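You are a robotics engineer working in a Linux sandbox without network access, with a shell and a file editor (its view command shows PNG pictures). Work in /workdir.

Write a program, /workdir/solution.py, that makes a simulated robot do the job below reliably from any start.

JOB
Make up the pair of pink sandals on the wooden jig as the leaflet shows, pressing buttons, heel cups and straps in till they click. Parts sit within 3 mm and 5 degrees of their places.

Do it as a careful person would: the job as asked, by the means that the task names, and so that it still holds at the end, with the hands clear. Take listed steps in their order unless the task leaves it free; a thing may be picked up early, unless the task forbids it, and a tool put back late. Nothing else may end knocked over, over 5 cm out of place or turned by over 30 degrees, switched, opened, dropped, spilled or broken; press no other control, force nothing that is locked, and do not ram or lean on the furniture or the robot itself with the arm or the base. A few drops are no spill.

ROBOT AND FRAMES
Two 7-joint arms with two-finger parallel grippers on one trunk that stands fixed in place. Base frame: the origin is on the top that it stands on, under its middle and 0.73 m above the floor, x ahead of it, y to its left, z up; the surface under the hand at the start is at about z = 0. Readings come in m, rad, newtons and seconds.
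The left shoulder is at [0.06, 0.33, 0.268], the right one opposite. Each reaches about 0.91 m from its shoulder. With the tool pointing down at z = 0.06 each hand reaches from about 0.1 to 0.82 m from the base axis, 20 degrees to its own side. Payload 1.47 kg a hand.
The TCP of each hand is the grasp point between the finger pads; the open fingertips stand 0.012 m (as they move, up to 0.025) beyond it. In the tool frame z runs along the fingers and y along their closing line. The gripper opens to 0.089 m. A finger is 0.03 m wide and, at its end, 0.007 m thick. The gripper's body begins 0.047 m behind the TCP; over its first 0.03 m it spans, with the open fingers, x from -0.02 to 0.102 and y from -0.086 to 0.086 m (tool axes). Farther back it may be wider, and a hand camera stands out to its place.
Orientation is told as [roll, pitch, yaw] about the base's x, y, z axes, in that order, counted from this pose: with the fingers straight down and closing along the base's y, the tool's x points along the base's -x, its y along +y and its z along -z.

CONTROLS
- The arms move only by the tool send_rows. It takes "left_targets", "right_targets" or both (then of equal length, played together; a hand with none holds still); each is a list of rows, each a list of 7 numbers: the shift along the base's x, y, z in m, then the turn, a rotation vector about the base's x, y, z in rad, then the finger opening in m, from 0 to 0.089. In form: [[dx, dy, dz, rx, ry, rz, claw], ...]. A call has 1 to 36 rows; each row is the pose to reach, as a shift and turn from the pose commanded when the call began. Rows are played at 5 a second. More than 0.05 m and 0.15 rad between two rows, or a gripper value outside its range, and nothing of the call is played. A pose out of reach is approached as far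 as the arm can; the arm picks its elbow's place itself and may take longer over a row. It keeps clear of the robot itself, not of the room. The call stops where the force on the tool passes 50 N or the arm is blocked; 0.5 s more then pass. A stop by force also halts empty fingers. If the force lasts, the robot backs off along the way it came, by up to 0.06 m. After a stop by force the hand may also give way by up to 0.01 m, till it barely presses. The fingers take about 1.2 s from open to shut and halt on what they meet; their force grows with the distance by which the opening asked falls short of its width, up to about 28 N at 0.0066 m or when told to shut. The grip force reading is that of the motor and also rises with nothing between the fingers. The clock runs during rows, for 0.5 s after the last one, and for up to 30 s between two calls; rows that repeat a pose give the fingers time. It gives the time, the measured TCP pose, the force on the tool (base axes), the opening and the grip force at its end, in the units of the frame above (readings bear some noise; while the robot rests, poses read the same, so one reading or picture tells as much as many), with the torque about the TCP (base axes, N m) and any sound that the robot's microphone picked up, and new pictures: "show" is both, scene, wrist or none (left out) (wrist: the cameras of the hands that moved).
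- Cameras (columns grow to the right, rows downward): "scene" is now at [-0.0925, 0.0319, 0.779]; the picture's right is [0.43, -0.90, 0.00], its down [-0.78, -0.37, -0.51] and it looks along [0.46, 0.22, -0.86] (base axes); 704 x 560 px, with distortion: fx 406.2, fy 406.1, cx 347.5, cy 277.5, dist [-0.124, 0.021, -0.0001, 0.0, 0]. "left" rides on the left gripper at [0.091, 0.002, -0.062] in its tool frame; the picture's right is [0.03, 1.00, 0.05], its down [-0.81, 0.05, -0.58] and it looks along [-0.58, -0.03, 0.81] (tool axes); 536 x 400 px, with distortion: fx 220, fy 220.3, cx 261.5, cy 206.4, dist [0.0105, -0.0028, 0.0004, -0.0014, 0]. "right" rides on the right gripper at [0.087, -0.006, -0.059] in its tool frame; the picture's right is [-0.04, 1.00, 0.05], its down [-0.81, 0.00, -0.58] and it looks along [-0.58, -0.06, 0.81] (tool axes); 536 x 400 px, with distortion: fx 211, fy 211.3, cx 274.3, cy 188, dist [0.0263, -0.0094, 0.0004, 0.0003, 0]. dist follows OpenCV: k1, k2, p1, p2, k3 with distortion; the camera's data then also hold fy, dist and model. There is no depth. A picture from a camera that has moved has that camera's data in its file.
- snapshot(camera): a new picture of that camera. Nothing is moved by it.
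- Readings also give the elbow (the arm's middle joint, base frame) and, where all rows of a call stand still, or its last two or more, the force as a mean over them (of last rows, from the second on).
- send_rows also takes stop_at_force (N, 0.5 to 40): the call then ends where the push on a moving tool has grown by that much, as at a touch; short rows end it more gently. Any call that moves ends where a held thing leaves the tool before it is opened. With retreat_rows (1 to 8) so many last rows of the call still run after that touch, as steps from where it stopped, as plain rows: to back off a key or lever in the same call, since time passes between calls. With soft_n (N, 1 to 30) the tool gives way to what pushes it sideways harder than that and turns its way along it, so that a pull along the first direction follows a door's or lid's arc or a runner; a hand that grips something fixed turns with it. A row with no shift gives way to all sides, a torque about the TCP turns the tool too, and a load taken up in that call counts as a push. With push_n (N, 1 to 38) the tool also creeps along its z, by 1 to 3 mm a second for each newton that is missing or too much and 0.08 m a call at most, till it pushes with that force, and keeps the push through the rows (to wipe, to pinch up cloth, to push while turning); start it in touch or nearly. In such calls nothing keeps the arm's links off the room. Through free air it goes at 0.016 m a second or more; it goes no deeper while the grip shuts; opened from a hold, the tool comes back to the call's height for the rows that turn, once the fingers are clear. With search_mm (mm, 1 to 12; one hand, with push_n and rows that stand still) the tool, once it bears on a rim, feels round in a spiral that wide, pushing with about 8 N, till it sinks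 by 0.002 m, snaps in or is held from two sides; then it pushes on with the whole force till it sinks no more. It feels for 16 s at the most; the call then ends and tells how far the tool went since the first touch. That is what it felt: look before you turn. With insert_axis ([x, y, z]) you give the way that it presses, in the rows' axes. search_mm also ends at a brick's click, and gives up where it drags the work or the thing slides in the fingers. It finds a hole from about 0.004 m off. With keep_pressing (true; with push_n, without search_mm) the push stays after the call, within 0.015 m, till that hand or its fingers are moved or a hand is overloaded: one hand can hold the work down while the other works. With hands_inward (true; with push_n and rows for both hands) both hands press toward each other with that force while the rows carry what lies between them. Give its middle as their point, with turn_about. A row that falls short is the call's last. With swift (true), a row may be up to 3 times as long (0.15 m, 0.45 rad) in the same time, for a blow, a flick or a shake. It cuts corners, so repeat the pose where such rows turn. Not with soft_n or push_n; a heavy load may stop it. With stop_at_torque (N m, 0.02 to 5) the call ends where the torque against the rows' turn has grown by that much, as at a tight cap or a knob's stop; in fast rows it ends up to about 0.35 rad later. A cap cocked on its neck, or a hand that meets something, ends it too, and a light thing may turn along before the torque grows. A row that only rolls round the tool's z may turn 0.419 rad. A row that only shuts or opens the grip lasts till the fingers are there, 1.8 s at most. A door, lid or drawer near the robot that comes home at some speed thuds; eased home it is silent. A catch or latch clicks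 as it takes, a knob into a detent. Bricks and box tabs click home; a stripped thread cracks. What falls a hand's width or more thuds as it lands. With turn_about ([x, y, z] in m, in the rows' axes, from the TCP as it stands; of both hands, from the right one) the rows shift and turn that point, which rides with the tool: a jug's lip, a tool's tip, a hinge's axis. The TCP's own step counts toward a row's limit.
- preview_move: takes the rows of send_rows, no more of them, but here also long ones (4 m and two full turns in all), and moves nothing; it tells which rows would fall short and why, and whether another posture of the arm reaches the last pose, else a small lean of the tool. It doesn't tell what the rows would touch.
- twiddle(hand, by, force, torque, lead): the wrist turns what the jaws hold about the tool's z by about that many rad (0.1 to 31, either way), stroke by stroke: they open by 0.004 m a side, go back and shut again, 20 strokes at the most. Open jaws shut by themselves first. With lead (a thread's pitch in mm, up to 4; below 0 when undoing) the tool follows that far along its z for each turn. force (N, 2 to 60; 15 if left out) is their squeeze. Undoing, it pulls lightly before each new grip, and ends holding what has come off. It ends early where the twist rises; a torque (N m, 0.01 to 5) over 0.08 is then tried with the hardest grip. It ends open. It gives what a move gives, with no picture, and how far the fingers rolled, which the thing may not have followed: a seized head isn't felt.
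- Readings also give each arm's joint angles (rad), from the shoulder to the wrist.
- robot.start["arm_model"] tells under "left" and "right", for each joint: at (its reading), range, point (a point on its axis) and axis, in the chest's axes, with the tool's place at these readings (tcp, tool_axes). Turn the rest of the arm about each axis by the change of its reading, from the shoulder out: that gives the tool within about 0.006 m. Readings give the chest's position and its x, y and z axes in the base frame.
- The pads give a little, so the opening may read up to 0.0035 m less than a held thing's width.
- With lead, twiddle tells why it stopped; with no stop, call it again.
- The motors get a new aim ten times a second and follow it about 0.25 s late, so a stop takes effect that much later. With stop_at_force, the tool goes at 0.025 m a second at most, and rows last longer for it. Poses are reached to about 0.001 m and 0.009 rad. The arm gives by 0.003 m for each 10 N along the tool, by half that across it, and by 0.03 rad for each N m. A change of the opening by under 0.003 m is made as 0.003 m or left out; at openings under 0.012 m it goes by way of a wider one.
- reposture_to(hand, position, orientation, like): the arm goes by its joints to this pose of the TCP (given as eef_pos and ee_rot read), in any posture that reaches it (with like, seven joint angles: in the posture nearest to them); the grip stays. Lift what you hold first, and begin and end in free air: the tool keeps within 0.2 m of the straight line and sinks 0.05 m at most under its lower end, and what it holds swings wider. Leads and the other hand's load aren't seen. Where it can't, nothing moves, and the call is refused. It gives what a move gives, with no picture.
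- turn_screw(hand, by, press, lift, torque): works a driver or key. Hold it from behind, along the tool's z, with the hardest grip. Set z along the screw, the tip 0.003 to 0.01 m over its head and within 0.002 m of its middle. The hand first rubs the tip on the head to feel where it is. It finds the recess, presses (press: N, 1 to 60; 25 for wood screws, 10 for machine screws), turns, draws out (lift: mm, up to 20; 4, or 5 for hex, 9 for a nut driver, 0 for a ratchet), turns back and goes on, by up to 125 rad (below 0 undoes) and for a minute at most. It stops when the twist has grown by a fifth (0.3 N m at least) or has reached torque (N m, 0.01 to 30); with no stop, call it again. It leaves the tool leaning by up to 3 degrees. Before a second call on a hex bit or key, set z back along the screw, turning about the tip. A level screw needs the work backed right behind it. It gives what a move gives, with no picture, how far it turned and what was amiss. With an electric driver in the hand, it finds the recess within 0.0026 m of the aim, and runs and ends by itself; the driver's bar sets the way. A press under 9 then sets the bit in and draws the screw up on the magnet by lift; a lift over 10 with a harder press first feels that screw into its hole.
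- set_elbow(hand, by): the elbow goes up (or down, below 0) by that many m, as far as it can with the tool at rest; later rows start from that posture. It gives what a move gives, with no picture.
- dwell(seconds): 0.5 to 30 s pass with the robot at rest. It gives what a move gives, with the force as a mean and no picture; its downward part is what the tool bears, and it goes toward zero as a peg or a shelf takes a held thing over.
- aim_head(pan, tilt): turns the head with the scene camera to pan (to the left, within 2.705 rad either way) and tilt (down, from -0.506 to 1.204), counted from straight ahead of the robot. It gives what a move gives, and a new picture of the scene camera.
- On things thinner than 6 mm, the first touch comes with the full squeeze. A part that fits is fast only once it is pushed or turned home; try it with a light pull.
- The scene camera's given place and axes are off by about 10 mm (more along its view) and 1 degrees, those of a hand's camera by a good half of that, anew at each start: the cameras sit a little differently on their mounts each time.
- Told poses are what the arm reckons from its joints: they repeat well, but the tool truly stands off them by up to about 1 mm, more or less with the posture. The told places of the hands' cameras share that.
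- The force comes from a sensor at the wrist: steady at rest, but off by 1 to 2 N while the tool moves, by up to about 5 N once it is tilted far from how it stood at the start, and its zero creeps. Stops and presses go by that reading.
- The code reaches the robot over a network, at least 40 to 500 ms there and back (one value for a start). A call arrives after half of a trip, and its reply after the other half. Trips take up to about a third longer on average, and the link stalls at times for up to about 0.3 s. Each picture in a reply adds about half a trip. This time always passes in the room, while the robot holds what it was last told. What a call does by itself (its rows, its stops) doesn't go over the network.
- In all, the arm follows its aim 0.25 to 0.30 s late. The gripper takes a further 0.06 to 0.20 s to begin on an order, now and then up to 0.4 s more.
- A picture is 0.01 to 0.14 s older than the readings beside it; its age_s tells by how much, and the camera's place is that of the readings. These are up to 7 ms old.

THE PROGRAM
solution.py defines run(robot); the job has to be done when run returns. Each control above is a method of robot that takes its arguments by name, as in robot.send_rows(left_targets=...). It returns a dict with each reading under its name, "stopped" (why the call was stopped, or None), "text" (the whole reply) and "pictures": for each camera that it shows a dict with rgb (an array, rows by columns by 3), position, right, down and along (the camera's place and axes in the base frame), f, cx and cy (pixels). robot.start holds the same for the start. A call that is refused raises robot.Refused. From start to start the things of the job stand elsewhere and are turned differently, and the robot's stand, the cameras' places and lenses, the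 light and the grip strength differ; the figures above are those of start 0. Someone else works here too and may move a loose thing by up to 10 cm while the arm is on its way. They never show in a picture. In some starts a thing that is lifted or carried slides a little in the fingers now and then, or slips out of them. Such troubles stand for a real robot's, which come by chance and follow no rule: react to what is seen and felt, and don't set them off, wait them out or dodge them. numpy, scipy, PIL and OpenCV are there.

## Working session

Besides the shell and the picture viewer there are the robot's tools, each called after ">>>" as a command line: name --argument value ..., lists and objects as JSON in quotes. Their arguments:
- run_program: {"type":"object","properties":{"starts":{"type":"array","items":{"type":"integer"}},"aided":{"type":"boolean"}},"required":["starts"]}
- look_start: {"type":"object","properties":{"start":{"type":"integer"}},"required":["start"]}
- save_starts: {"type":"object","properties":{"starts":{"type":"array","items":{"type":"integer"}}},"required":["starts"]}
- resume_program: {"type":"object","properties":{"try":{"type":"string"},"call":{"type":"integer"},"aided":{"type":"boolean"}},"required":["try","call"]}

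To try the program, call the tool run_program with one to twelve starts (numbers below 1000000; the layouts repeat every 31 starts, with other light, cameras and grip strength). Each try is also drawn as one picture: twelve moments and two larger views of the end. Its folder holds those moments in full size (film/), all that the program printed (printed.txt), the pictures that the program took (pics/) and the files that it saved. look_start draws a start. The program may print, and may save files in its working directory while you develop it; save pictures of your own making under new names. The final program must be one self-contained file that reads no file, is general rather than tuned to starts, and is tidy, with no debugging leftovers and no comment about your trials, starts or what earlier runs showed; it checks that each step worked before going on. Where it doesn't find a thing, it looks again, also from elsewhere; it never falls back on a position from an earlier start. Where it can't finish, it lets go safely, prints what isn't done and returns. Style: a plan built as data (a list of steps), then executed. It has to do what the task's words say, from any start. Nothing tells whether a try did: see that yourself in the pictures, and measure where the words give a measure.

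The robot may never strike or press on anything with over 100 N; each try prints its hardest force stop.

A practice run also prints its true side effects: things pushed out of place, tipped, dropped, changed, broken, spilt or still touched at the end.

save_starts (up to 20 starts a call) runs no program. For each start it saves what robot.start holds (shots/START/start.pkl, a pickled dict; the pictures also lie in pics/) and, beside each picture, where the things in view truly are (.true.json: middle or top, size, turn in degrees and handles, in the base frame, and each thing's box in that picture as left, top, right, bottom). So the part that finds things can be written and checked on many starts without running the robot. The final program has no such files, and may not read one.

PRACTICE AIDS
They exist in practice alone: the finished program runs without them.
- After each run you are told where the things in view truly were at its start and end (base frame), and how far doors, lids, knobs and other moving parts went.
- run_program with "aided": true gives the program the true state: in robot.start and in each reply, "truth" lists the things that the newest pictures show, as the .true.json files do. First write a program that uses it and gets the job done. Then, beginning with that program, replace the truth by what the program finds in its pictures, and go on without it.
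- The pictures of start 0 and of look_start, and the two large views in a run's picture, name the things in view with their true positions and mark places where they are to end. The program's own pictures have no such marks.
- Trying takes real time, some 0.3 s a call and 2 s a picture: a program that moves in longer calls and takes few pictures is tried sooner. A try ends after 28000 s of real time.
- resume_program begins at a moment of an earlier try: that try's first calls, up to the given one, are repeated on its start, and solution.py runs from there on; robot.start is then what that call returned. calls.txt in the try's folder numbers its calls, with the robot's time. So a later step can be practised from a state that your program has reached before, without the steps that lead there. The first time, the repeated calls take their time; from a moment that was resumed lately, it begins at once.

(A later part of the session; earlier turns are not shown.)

```bash
cd /workdir && cat src/00_head.py src/10_mesh.py src/11_shapes.py src/20_arm.py
```

```text
"""Makes up the pair of pink sandals on the wooden jig.

The hand cameras are calibrated from a survey of the bench. Every part is then found by fitting its
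shape to the pictures, measured again in the fingers, set on its seat, checked there and, if it
snaps, pressed till it clicks. A part that can't go straight to its seat, because it lies on its
side or beyond the reach of a hand, is first put down on a free spot and taken anew.
"""
import functools
import itertools
from collections import Counter, namedtuple

import cv2
import numpy as np
from scipy import fft, ndimage, sparse
from scipy.spatial import KDTree
from scipy.spatial.transform import Rotation

MM, DEG = 0.001, np.pi / 180
X, Y, Z = np.eye(3)
norm = np.linalg.norm


# ---------------------------------------------------------------- poses (4 x 4 matrices)

def rot(vector):
    return cv2.Rodrigues(np.array(vector, float))[0]


def rotvec(matrix):
    return Rotation.from_matrix(matrix[:3, :3]).as_rotvec()


def frame(place=(0, 0, 0), axes=np.eye(3)):
    pose = np.eye(4)
    pose[:3, :3], pose[:3, 3] = axes, place
    return pose


def inv(pose):
    return frame(-pose[:3, :3].T @ pose[:3, 3], pose[:3, :3].T)


def apply(pose, points):
    return np.asarray(points) @ pose[:3, :3].T + pose[:3, 3]


def nudged(pose, step):
    """The pose shifted by step[:3] and turned about its origin by step[3:], in base axes."""
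    return frame(pose[:3, 3] + step[:3], rot(step[3:6]) @ pose[:3, :3])


def gap(goal, pose):
    """The step that nudges pose into goal."""
    return np.r_[goal[:3, 3] - pose[:3, 3], rotvec(goal[:3, :3] @ pose[:3, :3].T)]


def raised(pose, height):
    return frame(pose[:3, 3] + Z * height, pose[:3, :3])


def at_height(pose, height):
    return raised(pose, height - pose[2, 3])


def unit(vectors):
    return vectors / np.maximum(norm(vectors, axis=-1, keepdims=True), 1e-12)


def levelling(up):
    """The shortest turn that makes this direction vertical."""
    axis = np.cross(up, Z)
    return rot((unit(axis) if norm(axis) > 1e-6 else Y) * np.arctan2(norm(axis), up[2]))


def bearing(vector):
    return np.arctan2(vector[1], vector[0])


def wrapped(angle):
    return (angle + np.pi) % (2 * np.pi) - np.pi


# ---------------------------------------------------------------- shapes

# For each material, the mix of red, green and blue in which it stands out from what lies around it.
CHANNELS = {"pink": (.6, -1, .4), "teal": (-.8, .6, .2), "cork": (.8, 0, -.8), "cream": (.5, .3, -.3),
            "black": (-.7, -.7, -.6), "white": (0, .4, .3), "gold": (.3, .4, -.7), "hole": (-.3, -.3, 0),
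            "dowel": (-.3, 0, 1), "wood": (.8, 0, -.8), "line": (-.6, -.6, 0), "unseen": (0, 0, 0)}
MATERIALS = list(CHANNELS)
MIXES = np.array(list(CHANNELS.values()), np.float32)


class Shape:
    """A rigid thing, given in mm: lofts through convex sections, and level marks.

    A loft is of one material, or has one for each side of its sections. A mark runs anticlockwise,
    seen from the side that it faces.
    """

    def __init__(self, lofts, marks=()):
        points, faces, stuff = [], [], []
        for material, sections in lofts:
            sections = np.array(sections, float)
            count, corners = sections.shape[:2]
            index = np.arange(count * corners).reshape(count, corners)
            beside = np.roll(index, -1, 1)
            loft = [np.stack([index[:-1], beside[:-1], beside[1:]], -1).reshape(-1, 3),
                    np.stack([index[:-1], beside[1:], index[1:]], -1).reshape(-1, 3),
                    [index[0, [0, k + 1, k]] for k in range(1, corners - 1)],
                    [index[-1, [0, k, k + 1]] for k in range(1, corners - 1)]]
            loft, flat = np.vstack(loft), sections.reshape(-1, 3)
            if np.linalg.det(flat[loft]).sum() < 0:
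                loft = loft[:, ::-1]
            faces += list(loft + len(points))
            coat = np.resize([MATERIALS.index(name) for name in material.split()], corners)
            stuff += list(coat) * (2 * count - 2) + [coat[0]] * (2 * corners - 4)
            points += list(flat)
        self.solid = np.array(points) * MM
        sides = {}
        for number, face in enumerate(faces):
            for k in range(3):
                sides[face[k - 1], face[k]] = number
        edges = [(a, b, face, sides[b, a], stuff[face]) for (a, b), face in sides.items() if a < b]
        for material, loop in marks:
            index = len(points) + np.arange(len(loop))
            upward = int(np.cross(loop, np.roll(loop, -1, 0))[:, 2].sum() > 0)
            edges += [(a, b, -1, upward, MATERIALS.index(material)) for a, b in zip(index, np.roll(index, -1))]
            points += list(loop)
        self.points, self.faces, self.stuff = np.array(points) * MM, np.array(faces), np.array(stuff)
        self.edges = np.array(edges)
        a, b, c = self.points[self.faces].transpose(1, 0, 2)
        normals = unit(np.cross(b - a, c - a))
        self.creases = (normals[self.edges[:, 2]] * normals[self.edges[:, 3]]).sum(1) < 0.4
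        self.middle = (self.solid.min(0) + self.solid.max(0)) / 2
        self.radius = norm(self.solid - self.middle, axis=1).max()
        areas = np.cumsum(norm(np.cross(b - a, c - a), axis=1))
        drawn = np.searchsorted(areas, np.linspace(0, areas[-1], 1000)[1:-1])
        shares = np.random.default_rng(0).dirichlet((1, 1, 1), len(drawn))
        self.skin = np.einsum("nk,nkj->nj", shares, self.points[self.faces[drawn]])
        self.skin_stuff, self.skin_normals = self.stuff[drawn], normals[drawn]


def oblong(x, y, z, length, width):
    return [(x + i * length / 2, y + j * width / 2, z) for i, j in ((1, 1), (-1, 1), (-1, -1), (1, -1))]


def circle(x, y, z, radius, corners=16):
    return [(x + radius * np.cos(a), y + radius * np.sin(a), z)
            for a in np.arange(corners) * 2 * np.pi / corners + np.pi / 2]


# The kit at scale 1, in mm, for the left sandal: x runs from the heel to the toe, y to the outer side.
OUTLINE = np.array([
    (-87.3, 1.0), (-85.2, 11.5), (-79.4, 20.4), (-70.5, 26.4), (-60, 27.9), (-45, 28.4), (-30, 29.3),
    (-15, 29.8), (-2, 31.1), (12, 33.5), (28, 35.2), (43, 34.8), (57.1, 30.8), (70.3, 23.2), (80.4, 13.6),
    (85.8, 4.6), (87.7, -4), (85.7, -12.9), (79.3, -21.4), (68.2, -29), (55.1, -33.6), (41, -35.3),
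    (27, -33.9), (12, -30.1), (0.1, -26), (-9, -23.5), (-17, -23), (-30, -24.3), (-45, -25.8), (-60, -26.3),
    (-70.6, -25.1), (-79.7, -18.8), (-85.3, -9.7)])
THICKNESS = {"jig": 14.0, "outsole": 8.3, "midsole": 12.8, "footbed": 8.8}
DOWELS, DOWEL_TOP = [(-58.1, 0.7), (18.3, 0.7)], 36.4
JIG_SIZE, SANDAL_OFFSET = (210.3, 236.2), 59.95
PINS, PIN_HEIGHT = [(-91.5, 1), (-61.7, 32), (-61.7, -30.5), (36.5, 39.3), (36.5, -39.3), (92, -4)], 11
TAB_DEPTH, CUP_RADIUS, CUP_TAB = 7.6, 20.85, 17.85
STRAPS = {"buckle strap": dict(at=(-6.8, 3.25), span=20.87, rise=35.9, top=44.5),
          "flower strap": dict(at=(42.15, -0.2), span=28.68, rise=23.6, top=33.6)}
SOLES = ("outsole", "midsole", "footbed")
UPPERS = ("heel cup", "buckle strap", "flower strap")
LEFT, RIGHT = SIDES = 1, -1


def outline(side):
    """The sole's rim as a smooth loop that begins and ends at the heel."""
    ahead = np.roll(OUTLINE, -1, 0)
    halfway = (9 * (OUTLINE + ahead) - np.roll(OUTLINE, 1, 0) - np.roll(ahead, -1, 0)) / 16
    return np.stack([halfway, ahead], 1).reshape(-1, 2) * (1, side)


def sole_shape(kind, side):
    rim, top = outline(side), THICKNESS[kind]
    body = [[(*a, 0), (*a, top), (*b, top), (*b, 0)] for a, b in zip(rim[:len(OUTLINE)], rim[::-1])]
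    if kind == "outsole":
        profile = (top, 3.05), (DOWEL_TOP - 2.5, 3.05), (DOWEL_TOP, 2)
        dowels = [("dowel", [circle(x, y * side, z, radius, 10) for z, radius in profile]) for x, y in DOWELS]
        return Shape([("black", body)] + dowels)
    holes = [circle(x, y * side, top, 3.35) for x, y in DOWELS]
    if kind == "footbed":
        x, y = DOWELS[0]
        holes.append(oblong(x - CUP_RADIUS, y * side, top, 3.8, 10.8))
        for sign in (1, -1):
            holes.append(oblong(x + CUP_TAB, y * side + sign * CUP_RADIUS, top, 10.8, 3.8))
            holes += [oblong(strap["at"][0], strap["at"][1] * side + sign * strap["span"], top, 14.8, 3.8)
                      for strap in STRAPS.values()]
    return Shape([("cork" if kind == "midsole" else "cream", body)], [("hole", hole) for hole in holes])


def jig_shape():
    top = THICKNESS["jig"]
    lines = [("line", [(x, y + side * SANDAL_OFFSET, top) for x, y in outline(side)[::-side]]) for side in SIDES]
    pins = [("unseen", [circle(x, (y + SANDAL_OFFSET) * side, z, 3, 6) for z in (top, top + PIN_HEIGHT)])
            for x, y in PINS for side in SIDES]
    return Shape([("wood", [oblong(-0.3, 0, z, *JIG_SIZE) for z in (0, top)])] + pins, lines)


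def tab(x, y, length, width):
    taper = (2.6, 2) if length > width else (2, 2.6)
    return "pink", [oblong(x, y, 0, length, width), oblong(x, y, -4.6, length, width),
                    oblong(x, y, -TAB_DEPTH, length - taper[0], width - taper[1])]


def strap_shape(kind):
    span, rise, top = (STRAPS[kind][key] for key in ("span", "rise", "top"))
    angles = np.linspace(0, np.pi, 23)
    arch = np.c_[np.cos(angles), np.sin(angles)]
    arch /= (abs(arch) ** 2.5).sum(1, keepdims=True) ** 0.4
    normals = unit(np.sign(arch) * abs(arch) ** 1.5 / (span, rise))
    band = [[(x, *(point + normal * out)) for x, out, _ in oblong(0, 0, 0, 19, 4.2)]
            for point, normal in zip(arch * (span, rise), normals)]
    if kind == "buckle strap":
        ornament = "gold", [oblong(0, 0, z, 17.9, 19.3) for z in (37, top)]
    else:
        ornament = "white", [circle(0, 0, z, radius, 12) for z, radius in ((25.9, 10.6), (32.2, 10.6), (top, 8.2))]
    return Shape([("pink", band), ornament, tab(0, span, 13.9, 3.3), tab(0, -span, 13.9, 3.3)])


def cup_shape():
    angles = np.r_[0, 0, np.linspace(0, np.pi, 15), np.pi, np.pi] + np.pi / 2
    normals = np.c_[np.cos(angles), np.sin(angles)]
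    path = normals * CUP_RADIUS + np.outer(np.r_[24, 12, np.zeros(15), 12, 24], (1, 0))
    heights = np.interp(path[:, 0], (-CUP_RADIUS, 0, 24), (34.2, 30.4, 18.6))
    wall = [[(*(point + normal * out), z)
             for z, out in ((0, -2), (0, 2), (top, 1.8), (top + 1, 1.2), (top + 1, -1.2), (top, -1.8))]
            for point, normal, top in zip(path, normals, heights)]
    return Shape([("pink pink white white white pink", wall), tab(-CUP_RADIUS, 0, 3.2, 10),
                  tab(CUP_TAB, CUP_RADIUS, 10, 3.2), tab(CUP_TAB, -CUP_RADIUS, 10, 3.2)])


def button_shape():
    profile = (0, 11.4), (7, 11.4), (9, 8), (9.7, 3)
    return Shape([("teal", [circle(0, 0, z, radius, 20) for z, radius in profile])],
                 [("hole", circle(0, 0, 0, 3.35)[::-1])])


# Shapes by kind and side; the side is 0 for parts that fit either sandal.
SHAPES = {(kind, side): sole_shape(kind, side) for kind in SOLES for side in SIDES}
SHAPES.update({(kind, 0): strap_shape(kind) for kind in STRAPS})
SHAPES.update({("heel cup", 0): cup_shape(), ("button", 0): button_shape(), ("jig", 0): jig_shape()})

WIDE_OPEN = 0.089
PLAY = 5 * MM  # between a part and each finger that is about to close on it


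def fingertip(opening):
    """How far beyond the TCP the fingers end: they swing forward on their links as they close."""
    return np.sqrt(0.055 ** 2 - (opening / 2 - 0.009) ** 2) - 0.030


def hand_shape(opening):
    """What the gripper hides from its own camera, in the tool's frame."""
    tip, inner = fingertip(opening) / MM, opening / MM / 2
    lofts = [("unseen", [oblong(0, 0, -44, 44, 70), oblong(0, 0, -70, 70, 100), oblong(0, 0, -130, 80, 110)])]
    for sign in (1, -1):
        profile = (tip + 1.5, 0, 8), (tip - 18, 0, 10), (tip - 30, 0, 17), (tip - 52, 0, 35), (tip - 68, -20, 35)
        finger = [oblong(0, sign * (inner + (a + b) / 2), z, 33, b - a + 1) for z, a, b in profile]
        lofts.append(("unseen", finger + [oblong(0, sign * 35, -95, 33, 60)]))
    return Shape(lofts)


def hand_points(width):
    """Points on the fingers, as they close on this width, and on the rest of the hand, in the tool's frame."""
    tip, inner, play = fingertip(width) / MM, width / MM / 2, PLAY / MM

    def section(back, thickness, across, along):
        return [(x, sign * (inner + y), tip - back) for sign in (1, -1)
                for y in np.linspace(play + thickness, 1, across) for x in np.linspace(-15, 15, along)]

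    fingers = section(0, 7.5, 4, 9) + section(8, 8.5, 3, 3) + section(18, 10, 3, 3) + section(30, 17, 3, 3)
    body = section(41, 28, 2, 3) + section(52, 41, 3, 3) + section(68, 41, 1, 3)
    body += oblong(0, 0, -47, 40, 60) + oblong(0, 0, -72, 60, 100) + oblong(0, 0, -100, 40, 130)
    body += [point for z in (-95, -130, -170, -210, -250, -295) for point in circle(0, 0, z, 42, 8)]
    body += oblong(93, 0, -48, 26, 32) + oblong(103, 0, -72, 36, 32) + [(93, 0, -45), (70, 0, -75)]
    return np.array(fingers) * MM, np.array(body) * MM


# ---------------------------------------------------------------- arms

DOWN = np.diag([-1.0, 1.0, -1.0])
GIVE = 0.27 * MM  # how far the wrist yields to each newton along the tool
JOINT_GIVE = np.array([0.75, 0.8, 1.6, 1.6, 1.6, 1, 0]) * 1e-3  # how far the joints yield to each newton metre


class Setback(Exception):
    """An action did not go as it should; the step is begun again from a fresh look."""


class Arm:
    """One arm with its camera. Poses are true ones: the readings, corrected by the calibration."""

    def __init__(self, robot, name):
        self.robot, self.name = robot, name
        start = robot.start
        chest = frame(start["chest position"], np.array(start["chest axes"]).T)
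        model = start["arm_model"][name]
        self.zero, self.limits = np.array(model["at"]), np.array(model["range"]).T + [[0.07], [-0.07]]
        self.pivots, self.axes = apply(chest, model["point"]), unit(model["axis"] @ chest[:3, :3].T)
        self.home = chest @ frame(model["tcp"], rot(rotvec(np.array(model["tool_axes"]).T)))
        self.shoulder = self.pivots[0]
        self.joint_errors, self.gains = np.zeros(7), np.ones(3, np.float32)
        self.clicks = self.losses = self.free_readings = 0
        self.read(start)
        self.aim, self.claw = self.told, min(self.opening, WIDE_OPEN)
        self.mount = self.told_mount = inv(self.told) @ told_camera(start["pictures"][name])

    def read(self, reply):
        self.joints = np.array(reply[self.name + "_joint angles"])
        turn = Rotation.from_euler("xyz", reply[self.name + "_ee_rot"]).as_matrix()
        self.told = frame(reply[self.name + "_eef_pos"], turn @ DOWN)
        self.opening, self.squeeze = reply[self.name + "_width"], reply[self.name + "_gripper_force"]
        self.force, self.stopped = np.array(reply[self.name + "_ft_force"]), reply["stopped"]
        self.clicks += any(sound in str(reply.get("heard")) for sound in ("snap", "click"))
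        self.losses += "left the tool" in str(self.stopped)

    @property
    def pose(self):
        return nudged(self.told, self.chain(self.joints)[2] @ self.joint_errors)

    def chain(self, joints):
        """The tool's pose, the joints' places and the Jacobian at these joint angles."""
        turn, shift, pivots, axes = np.eye(3), np.zeros(3), np.zeros((7, 3)), np.zeros((7, 3))
        for k in range(7):
            pivots[k], axes[k] = turn @ self.pivots[k] + shift, turn @ self.axes[k]
            turn = turn @ rot(self.axes[k] * (joints[k] - self.zero[k]))
            shift = pivots[k] - turn @ self.pivots[k]
        tool = frame(shift, turn) @ self.home
        return tool, pivots, np.r_[np.cross(axes, tool[:3, 3] - pivots).T, axes.T]

    def solve(self, goal, joints):
        """Joint angles for the goal, found from the given ones with the elbow kept up; or None."""
        low, high = self.limits
        joints = np.clip(joints, low, high)
        for count in range(40):
            tool, _, jacobian = self.chain(joints)
            weights = np.array([1, 1, 1, .2, .2, .2])
            error, jacobian = gap(goal, tool) * weights, jacobian * weights[:, None]
            wish = -0.5 * joints[2] * np.eye(7)[2] * (count < 20)
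            for _ in range(2):
                step = wish + jacobian.T @ np.linalg.solve(jacobian @ jacobian.T + 1e-4 * np.eye(6),
                                                           error - jacobian @ wish)
                held = ((joints <= low) & (step < 0)) | ((joints >= high) & (step > 0))
                jacobian[:, held] = 0
            if abs(step).max() < 0.002:
                break
            joints = np.clip(joints + step * min(1, 0.5 / abs(step).max()), low, high)
        return joints if norm(error) < 0.001 and joints[3] > 0.62 and abs(joints[4]) < 2.2 else None

    def strain(self, tools):
        """A rough cost of each tool pose: the arm stretched or folded, or the wrist near the end of its roll."""
        axis = tools[..., :3, 2]
        knuckle = tools[..., :3, 3] - 0.247 * axis - self.shoulder
        outward = unit(knuckle * (1, 1, 0))
        outward = unit(outward - axis * (outward * axis).sum(-1, keepdims=True))
        stretch, roll = norm(knuckle - 0.076 * outward, axis=-1), (tools[..., :3, 0] * outward).sum(-1)
        return (np.interp(stretch, (0.12, 0.24, 0.56, 0.655), (0.6, 0, 0, 0.6), np.inf, np.inf)
                + np.interp(roll, (-0.98, -0.85), (0.6, 0)))

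    def intrusion(self, points):
        """For each set of points on this hand, how deep the deepest lies in the head's post or an arm's stand."""
        other_arm = self.shoulder[:2] * (1, -1), np.interp(points[..., 2], (0.1, 0.18), (0.065, 0.125))
        posts = (self.shoulder[:2], 0.065), ((0, 0), 0.06), other_arm
        return np.max([(radius - norm(points[..., :2] - place, axis=-1)).max(-1) for place, radius in posts], 0)

    def posture(self, goal):
        """Comfortable joint angles for the goal, or None."""
        if np.isinf(self.strain(goal)):
            return None
        heading = bearing(apply(goal, (0, 0, -0.247)) - self.shoulder)
        seed = np.array([heading * self.axes[0, 2], 0.2, 0, 2, 0, 1.2, 0])
        roll = wrapped(bearing(goal[:3, 0]) - bearing(self.chain(seed)[0][:3, 0]))
        roll *= np.sign(self.chain(seed)[2][5, 6])
        rolls = [roll] if abs(roll) < 2.2 else [roll, roll - np.sign(roll) * 2 * np.pi]
        found = [self.solve(goal, np.r_[seed[:6], roll]) for roll in rolls]
        found = [joints for joints in found if joints is not None]
        return min(found, key=lambda q: abs(q[2]) + 0.06 * abs(q[6] - self.joints[6]), default=None)

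    def aims(self, legs, pace):
        """Aims at even steps along each leg, which is a pose to go straight to or a curve of poses."""
        error = self.chain(self.joints)[2] @ self.joint_errors
        aims = [self.aim]
        for leg in legs:
            knots = [aims[-1]] + [nudged(pose, -error) for pose in np.reshape(leg, (-1, 4, 4))]
            steps = np.array([gap(b, a) for a, b in itertools.pairwise(knots)])
            lengths = np.maximum(norm(steps[:, :3], axis=1) / pace, norm(steps[:, 3:], axis=1) / 0.145) + 1e-6
            ends = np.r_[0, np.cumsum(lengths)]
            for station in np.linspace(0, ends[-1], int(ends[-1]) + 2)[1:]:
                k = np.searchsorted(ends, station) - 1
                aims.append(nudged(knots[k], steps[k] * (station - ends[k]) / lengths[k]))
        return aims[1:] or aims

    def rows(self, aims):
        """The aims as the robot takes them; turns count on beyond a half turn."""
        rows, last = [], np.zeros(3)
        for aim in aims:
            shift, turn = np.split(gap(aim, self.aim), 2)
            last = turn - 2 * np.pi * unit(turn) * (norm(turn - last) > np.pi)
            rows.append([*shift.tolist(), *last.tolist(), self.claw])
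        return {self.name + "_targets": rows}

    def move(self, *legs, claw=None, pace=0.048, rest=0, **options):
        """Moves along the legs, then stands for rest rows; tells whether it got through without a stop."""
        if claw is not None:
            self.claw = float(np.clip(claw, 0, WIDE_OPEN))
        aims = self.aims(legs, pace)
        aims += aims[-1:] * rest
        for first in range(0, len(aims), 36):
            batch = aims[first:first + 36]
            self.read(self.robot.send_rows(**self.rows(batch), **options))
            self.track(batch[-1])
            if self.stopped:
                return False
        return True

    def track(self, aim):
        """Keeps up with the commanded pose, which the robot doesn't tell: a mean of where the free tool stands."""
        lag = gap(self.told, aim)
        if self.stopped or norm(lag[:3]) > 0.03:
            self.aim, self.free_readings = nudged(self.told, -self.yielding(self.force)), 0
        elif norm(self.force) < 3:
            self.free_readings += 1
            self.aim = nudged(aim, lag / min(self.free_readings, 5))
        else:
            self.aim = aim

    def yielding(self, force):
        """The step by which the tool gives way to a force."""
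        jacobian, axis = self.chain(self.joints)[2], self.told[:3, 2]
        return jacobian @ (JOINT_GIVE * (force @ jacobian[:3])) + np.r_[GIVE * (force @ axis) * axis, 0, 0, 0]

    def shift(self, by, push=0, **options):
        """Moves the commanded pose by a vector, and then on by what it takes to push down so many newtons harder."""
        goal = nudged(self.aim, gap(self.pose, self.told) + np.r_[by, 0, 0, 0])
        return self.move([goal, nudged(goal, self.yielding(-Z * push))], **options)

    def settle(self, goal):
        """Goes to a goal close by, and makes up for what the joints fall short of it sideways."""
        through = self.move(goal, pace=0.01)
        for _ in range(3):
            miss = gap(goal, self.pose)[:3] * (1, 1, 0)
            through = through and (norm(miss) < 0.4 * MM or self.shift(0.8 * miss))
        if not through:
            raise Setback(self.stopped)

    def can_follow(self, *legs):
        aims = self.aims(legs, 0.048)
        return "fall short" not in self.robot.preview_move(**self.rows(aims[::-(len(aims) // 36 + 1)][::-1]))["text"]

    def swing(self, goal, joints):
        """Goes to the goal by the joints, into the posture nearest to the given one."""
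        angles = Rotation.from_matrix(goal[:3, :3] @ DOWN).as_euler("xyz")
        self.read(self.robot.reposture_to(hand=self.name, position=goal[:3, 3].tolist(),
                                          orientation=angles.tolist(), like=joints.tolist()))
        self.aim, self.free_readings = goal, 2

    def lookout(self, heading, distance, turn, lean, height):
        """A tool pose by its place about the arm's stand; angles are in degrees."""
        place = self.shoulder * (1, 1, 0) + rot(Z * heading * DEG) @ (distance, 0, height)
        return frame(place, rot(Z * (heading + turn) * DEG) @ rot(Y * lean * DEG) @ DOWN)

    def aloft(self, pose, height):
        """The pose lifted to a height, upright, and at an easy distance from the arm's stand."""
        place = self.shoulder + 0.36 * unit((apply(pose, -0.2 * Z) - self.shoulder) * (1, 1, 0))
        return at_height(frame(place, levelling(-pose[:3, 2]) @ pose[:3, :3]), height)

    def facing(self, target, distance, yaw, lean):
        """The tool pose in which the camera looks at the target, leaning from straight down toward yaw."""
        axis = self.mount[:3, 2]
        turn = rot(Z * yaw) @ rot(Y * (np.arctan2(-axis[0], axis[2]) - lean)) @ DOWN
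        return frame(target - turn @ apply(self.mount, Z * distance), turn)

    def look(self):
        return View(self, self.robot.snapshot(camera=self.name)["pictures"][self.name])
```

```bash
cd /workdir && cat src/25_view.py src/30_fit.py
```

```text
# ---------------------------------------------------------------- pictures and calibration

def told_camera(picture):
    return frame(picture["position"], rot(rotvec(np.c_[picture["right"], picture["down"], picture["along"]])))


class Grid:
    """Square cells between two corners in the xy plane of a pose; x runs along the first index."""

    def __init__(self, low, high, step, pose=np.eye(4)):
        self.pose, self.step = pose @ frame((*low, 0)), step
        self.size = tuple(round((b - a) / step) for a, b in zip(low, high))

    def places(self, cells):
        return cells * self.step @ self.pose[:3, :2].T + self.pose[:3, 3]

    def cells(self, places):
        cells = (places - self.pose[:3, 3]) @ self.pose[:3, :2] / self.step + 0.5
        return cells.astype(np.int32).clip(0, np.subtract(self.size, 1))

    def hull(self, places):
        """The cells that lie among these places."""
        corners = cv2.convexHull(self.cells(places)[:, ::-1].copy())
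        return cv2.fillConvexPoly(np.zeros(self.size, np.uint8), corners, 1) > 0


class View:
    """A hand camera's picture, freed of lens distortion, and where it was taken from."""

    def __init__(self, arm, picture):
        self.arm, self.hand = arm, hand_shape(arm.opening)
        self.lens = np.array([[picture["f"], 0, picture["cx"] - 0.5],
                              [0, picture.get("fy", picture["f"]), picture["cy"] - 0.5], [0, 0, 1]])
        height, width = picture["rgb"].shape[:2]
        warp = cv2.initUndistortRectifyMap(self.lens, np.array(picture.get("dist", np.zeros(5))), None,
                                           self.lens, (width, height), cv2.CV_32FC1)
        self.raw = cv2.remap(picture["rgb"], *warp, cv2.INTER_CUBIC, borderMode=cv2.BORDER_REPLICATE)
        self.filled = (warp[0] > 0) & (warp[0] < width - 1) & (warp[1] > 0) & (warp[1] < height - 1)
        self.told = told_camera(picture) @ inv(arm.told_mount)
        self.jacobian = arm.chain(arm.joints)[2]
        self.features = None
        self.update()

    def update(self):
        """Takes up the arm's present calibration."""
        self.tool = nudged(self.told, self.jacobian @ self.arm.joint_errors)
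        self.pose = self.tool @ self.arm.mount
        self.eye = self.pose[:3, 3]
        self.rgb = cv2.GaussianBlur(self.raw * self.arm.gains, (0, 0), 0.6)
        free = self.filled & (self.shadow(self.hand, self.tool, 1) == 0)
        self.free = cv2.erode(free.astype(np.uint8), np.ones((5, 5)), borderValue=0)
        pixels = np.indices(free.shape)[::-1, 2::4, 2::4]
        steepness = -unit(self.rays(pixels.reshape(2, -1).T))[:, 2].reshape(pixels.shape[1:]).astype(np.float32)
        self.steepness = (cv2.resize(steepness, free.shape[::-1]) - 0.3).clip(0) * self.free

    def project(self, points):
        seen = (points - self.eye) @ (self.pose[:3, :3] @ self.lens.T)
        return seen[..., :2] / np.maximum(seen[..., 2:], 1e-3)

    def rays(self, pixels):
        return np.c_[pixels, np.ones(len(pixels))] @ np.linalg.inv(self.lens).T @ self.pose[:3, :3].T

    def shows(self, pixels):
        shown = (pixels > 0).all(-1) & (pixels < np.array(self.free.shape[::-1]) - 1).all(-1)
        columns, rows = pixels[shown].round().astype(int).T
        shown[shown] = self.free[rows, columns] > 0
        return shown

    def flatten(self, image, grid, height=0):
        """An image of this view laid onto a grid, and how well the view shows each cell."""
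        plane = grid.pose @ frame(Z * height)
        warp = self.lens @ (inv(self.pose) @ plane)[:3, [1, 0, 3]] * (grid.step, grid.step, 1)
        return [cv2.warpPerspective(layer, warp, grid.size[::-1], flags=cv2.INTER_LINEAR | cv2.WARP_INVERSE_MAP)
                for layer in (image, self.steepness)]

    def tint(self, material):
        """For each pixel, from 0 to 1, how surely it has the material's colour."""
        red, green, blue = np.log(self.rgb + 10).transpose(2, 0, 1)
        red, blue = red - green, blue - green
        if material == "pink":
            return ((np.minimum(red + blue, 3 * (red - blue)) - 0.2) / 0.3).clip(0, 1)
        return ((-red - abs(blue + 0.03) - 0.17) / 0.2).clip(0, 1)

    def shadow(self, shape, pose, scale):
        """The pixels that the shape would cover."""
        mask = np.zeros(self.raw.shape[:2], np.uint8)
        points = apply(pose, shape.points * scale)
        front = np.linalg.det((points - self.eye)[shape.faces]) < 0
        for corners in (self.project(points).clip(-2000, 2000) * 8).round().astype(np.int32)[shape.faces[front]]:
            cv2.fillConvexPoly(mask, corners, 1, shift=3)
        return mask


def balance_colours(arm, views):
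    """Sets the camera's gains so that the bench top in front of the robot comes out a middle grey."""
    samples = [view.flatten(view.raw, Grid((0.05, -0.3), (0.5, 0.3), 0.005)) for view in views if view.arm is arm]
    levels = np.log(np.vstack([colours[weight > 0] for colours, weight in samples]) + 1.0)
    hues = levels - levels.mean(1, keepdims=True)
    hue = np.median(hues, 0)
    for _ in range(5):
        hue = hues[np.argsort(norm(hues - hue, axis=1))[:len(hues) // 3]].mean(0)
    arm.gains = (100 / np.exp(hue + np.median(levels))).astype(np.float32)


def feature_tracks(views):
    """Spots seen in three views or more: for each sighting its view, its spot and its camera ray."""
    for view in views:
        if view.features is None:
            sift = cv2.SIFT_create(nfeatures=1000, contrastThreshold=0.012, enable_precise_upscale=True)
            spots, looks = sift.detectAndCompute(cv2.cvtColor(view.raw, cv2.COLOR_RGB2GRAY), view.free)
            rays = view.rays(np.array([spot.pt for spot in spots])) @ view.pose[:3, :3]
            view.features = rays, np.sqrt(looks / looks.sum(1, keepdims=True))
    groups = {}
    for (i, one), (j, other) in itertools.combinations(enumerate(views), 2):
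        likeness = one.features[1] @ other.features[1].T
        a, b = np.arange(len(likeness)), likeness.argmax(1)
        clear = (likeness.argmax(0)[b] == a) & (1 - likeness[a, b] < 0.65 * (1 - np.partition(likeness, -2)[:, -2]))
        a, b = a[clear], b[clear]
        u, v = one.features[0][a] @ one.pose[:3, :3].T, other.features[0][b] @ other.pose[:3, :3].T
        across, base = np.cross(u, v), other.eye - one.eye
        depths = [(np.cross(base, ray) * across).sum(1) / ((across ** 2).sum(1) + 1e-12) for ray in (v, u)]
        meet = (abs(unit(across) @ base) < 0.03) & (np.minimum(*depths) > 0.06) & (np.maximum(*depths) < 0.8)
        for p, q in zip(a[meet], b[meet]):
            group = groups.get((i, p), {(i, p)}) | groups.get((j, q), {(j, q)})
            groups.update(dict.fromkeys(group, group))
    tracks = sorted({tuple(sorted(group)) for group in groups.values()})
    tracks = [track for track in tracks if 3 <= len(track) == len(dict(track))]
    if len(tracks) < 30:
        raise Setback("the pictures have too little in common to calibrate the cameras")
    seen_in, spot, number = np.array([(i, k, p) for k, track in enumerate(tracks) for i, p in track]).T
    return seen_in, spot, np.array([views[i].features[0][p] for i, p in zip(seen_in, number)])


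def calibrate(arms, views):
    """Finds how each camera sits on its hand and how far the joints misread; returns the spots located."""
    seen_in, spot, rays = feature_tracks(views)
    spreads = np.r_[[0.02] * 3, [0.03] * 3, [0.0008] * 7]
    firsts = np.flatnonzero(np.diff(spot, prepend=-1))

    def settings(state):
        return {arm: (nudged(arm.told_mount, values[:6]), values[6:])
                for arm, values in zip(arms, state.reshape(len(arms), -1) * spreads)}

    def locate(state):
        setting = settings(state)
        cameras = np.array([nudged(view.told, view.jacobian @ setting[view.arm][1]) @ setting[view.arm][0]
                            for view in views])[seen_in]
        turns, eyes = cameras[:, :3, :3], cameras[:, :3, 3]
        sight = unit(np.einsum("nij,nj->ni", turns, rays))
        across = (np.eye(3) - sight[:, :, None] * sight[:, None]) * ((weights / depths) ** 2)[:, None, None]
        hold = np.add.reduceat(across, firsts) + 1e-9 * np.eye(3)
        places = np.linalg.solve(hold, np.add.reduceat(across @ eyes[:, :, None], firsts))[:, :, 0]
        seen = np.einsum("nji,nj->ni", turns, places[spot] - eyes)
        depth = np.maximum(seen[:, 2], 0.03)
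        return (seen[:, :2] / depth[:, None] - rays[:, :2]) * views[0].lens[0, 0], depth, places, hold

    state, weights, depths = np.zeros(len(arms) * len(spreads)), np.ones(len(spot)), np.full(len(spot), 0.3)
    for spread in np.geomspace(24, 0.7, 14):
        misses, depths, _, _ = locate(state)
        weights = 1 / (1 + (misses ** 2).sum(1) / spread ** 2)
        misses, distances, _, hold = locate(state)
        trust = weights * (distances > 0.06) * (np.linalg.eigvalsh(hold)[spot, 0] > 0.1)
        slope = np.array([(locate(state + 1e-3 * e)[0] - misses) * trust[:, None] * 1e3 for e in np.eye(len(state))])
        slope, misses = slope.reshape(len(state), -1), (misses * trust[:, None]).ravel()
        state -= np.linalg.solve(slope @ slope.T + 0.16 * np.eye(len(state)), slope @ misses + 0.16 * state)
    for arm, (mount, joint_errors) in settings(state).items():
        arm.mount, arm.joint_errors = mount, joint_errors
        balance_colours(arm, views)
    for view in views:
        view.update()
    misses, _, places, hold = locate(state)
    agreed = np.add.reduceat(norm(misses, axis=1) < 0.8, firsts) >= 3
    return places[agreed & (np.linalg.eigvalsh(hold)[:, 0] > 0.3)]


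# ---------------------------------------------------------------- fitting shapes to pictures

def first_hits(rays, triangles):
    """For rays from the origin: at what multiple each first meets a triangle, and which one."""
    a, b, c = triangles.transpose(1, 0, 2)
    walls = np.cross(a, b), np.cross(b, c), np.cross(c, a)
    volume = (walls[0] * c).sum(1)
    facing = np.flatnonzero(volume < 0)
    if not len(facing):
        return np.full(len(rays), np.inf), np.zeros(len(rays), int)
    u, v, w = (rays @ wall[facing].T for wall in walls)
    reach = np.where((u <= 0) & (v <= 0) & (w <= 0), volume[facing] / np.minimum(u + v + w, -1e-20), np.inf)
    return reach.min(1), facing[reach.argmin(1)]


class Contour:
    """Points along those edges of a shape that a view shows, about three pixels apart."""

    def __init__(self, view, shape, pose, scale, screens):
        self.view = view
        seen = apply(pose, shape.points * scale) - view.eye
        triangles = seen[shape.faces]
        front = np.linalg.det(triangles) < 0
        a, b, left, right, stuff = shape.edges.T
        mark = left < 0
        rim = front[left] != front[right]
        seam = (shape.stuff[left] != shape.stuff[right]) & ~rim
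        flip = np.where(rim, front[right], shape.stuff[right] > shape.stuff[left])
        stuff = np.where(flip, shape.stuff[right], stuff)
        drawn = np.where(mark, (seen[a] @ pose[:3, 2] < 0) == right, rim | ((shape.creases | seam) & front[left]))
        depth = seen @ view.pose[:3, 2]
        drawn &= (np.minimum(depth[a], depth[b]) > 0.02) & (stuff != MATERIALS.index("unseen"))
        a, b = np.where(flip, b, a)[drawn], np.where(flip, a, b)[drawn]
        pixels = view.project(seen + view.eye)
        along = pixels[b] - pixels[a]
        ends = np.r_[0, np.cumsum(np.minimum(norm(along, axis=1), 400))]
        stations = np.arange(1, ends[-1], max(3, ends[-1] / 450))
        edge = np.searchsorted(ends, stations) - 1
        share = ((stations - ends[edge]) / (ends[edge + 1] - ends[edge]))[:, None]
        points = shape.points[a[edge]] * (1 - share) + shape.points[b[edge]] * share
        outward = unit(along[edge]) @ [[0, 1], [-1, 0]]
        stuff, mark, rim = stuff[drawn][edge], (mark | seam)[drawn][edge], rim[drawn][edge]
        rays = apply(pose, points * scale) - view.eye
        pixels = view.project(rays + view.eye)
        keep = view.shows(pixels)
        keep[keep] = first_hits(rays[keep], triangles)[0] > 0.994
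        beyond = view.rays(pixels + 1.5 * outward) * (rays @ view.pose[:3, 2])[:, None]
        for screen in screens:
            for probe in (beyond, 2 * rays - beyond):
                keep[keep] = first_hits(probe[keep], screen - view.eye)[0] > 0.97
        reach, face = first_hits(beyond[keep], triangles)
        self.points, self.outward, self.stuff = points[keep], outward[keep], stuff[keep]
        self.signed = mark[keep] | (rim[keep] & (np.isinf(reach) | (shape.stuff[face] != self.stuff)))
        self.pixels = pixels[keep]

    def search(self, span):
        """Looks across the contour for the picture's edges: sets their offsets and their clarity."""
        steps = np.arange(-span - 2, span + 2.1, 0.5)
        spots = self.pixels[:, None] + steps[:, None] * self.outward[:, None]
        aside = (self.outward @ [[0, 1], [-1, 0]])[:, None]
        colours = sum(cv2.remap(self.view.rgb, (spots + k * aside).astype(np.float32), None, cv2.INTER_LINEAR,
                                borderMode=cv2.BORDER_REPLICATE) for k in (-1, 0, 1)) / 3
        mix = np.where(self.signed[:, None], MIXES[self.stuff], (.4, .3, .2))
        level = (colours * mix[:, None]).sum(2)
        fall = level[:, 1:-5] + level[:, 2:-4] - level[:, 4:-2] - level[:, 5:-1]
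        ridge = 2 * level[:, 3:-3] - 2 * np.maximum(level[:, :-6], level[:, 6:])
        line = (self.stuff == MATERIALS.index("line"))[:, None]
        strength = np.where(line, ridge, np.where(self.signed[:, None], fall, abs(fall)))
        crest = np.where(line, 2 * level[:, 3:-3] - level[:, :-6] - level[:, 6:], strength)
        light = colours.mean((1, 2))[:, None] + 25
        clarity = np.tanh(np.maximum(strength[:, 1:-1] - 3, 0) / (0.2 * light))
        before, peak, after = crest[:, :-2], crest[:, 1:-1], crest[:, 2:]
        clarity *= (peak >= before) & (peak > after)
        steps = steps[4:-4]
        best = np.arange(len(level)), (clarity / (1 + (steps / span) ** 2)).argmax(1)
        bend = np.minimum(before[best] - 2 * peak[best] + after[best], -1e-6)
        self.offsets = steps[best[1]] + np.clip(0.25 * (before[best] - after[best]) / bend, -.25, .25)
        self.clarity = clarity[best]

    def misses(self, pose, scale):
        pixels = self.view.project(apply(pose, self.points * scale))
        return ((pixels - self.pixels) * self.outward).sum(1) - self.offsets


def contours(views, shape, pose, scale, span, screens=()):
    found = [Contour(view, shape, pose, scale, screens) for view in views]
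    found = [contour for contour in found if len(contour.points) > 5]
    for contour in found:
        contour.search(span)
    return found


class Fit:
    """The pose in which a shape's edges best meet those in the views.

    slack: how far the guess may be off, as shifts and turns along the given axes, then in scale.
    score: the share of the shape's visible edges that the pictures bear out.
    """

    def __init__(self, views, shape, guess, scale, slack, spans=(7, 4, 2.5, 1.5), screens=(), axes=np.eye(3)):
        def posed(state):
            step = state * slack
            return nudged(guess, np.r_[axes @ step[:3], axes @ step[3:6]]), scale * (1 + step[6])

        def misses(state):
            return np.concatenate([contour.misses(*posed(state)) for contour in found])

        slack, state = np.array(slack, float), np.zeros(7)
        self.pose, self.scale, self.score, self.count = guess, scale, 0.0, 0
        for span in spans:
            found = contours(views, shape, *posed(state), span, screens)
            if not found:
                return
            clarity = np.concatenate([contour.clarity for contour in found])
            trust = np.concatenate([np.where(contour.signed, 1, 0.4) for contour in found])
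            miss = misses(state)
            slope = np.stack([(misses(state + 0.01 * e) - miss) / 0.01 for e in np.eye(7)], 1)
            step = np.zeros(7)
            for spread in span * np.array([1, .6, .4, .3, .25, .25]):
                weight = clarity * trust / (1 + ((miss + slope @ step) / spread) ** 2)
                step = -np.linalg.solve(slope.T * weight @ slope + np.eye(7), slope.T @ (weight * miss) + state)
            state = state + step
        met = np.minimum(clarity * 3, 1) * np.exp(-(misses(state) / 0.8) ** 2)
        self.pose, self.scale = posed(state)
        self.score, self.count = (met * trust).sum() / trust.sum(), len(met)
```

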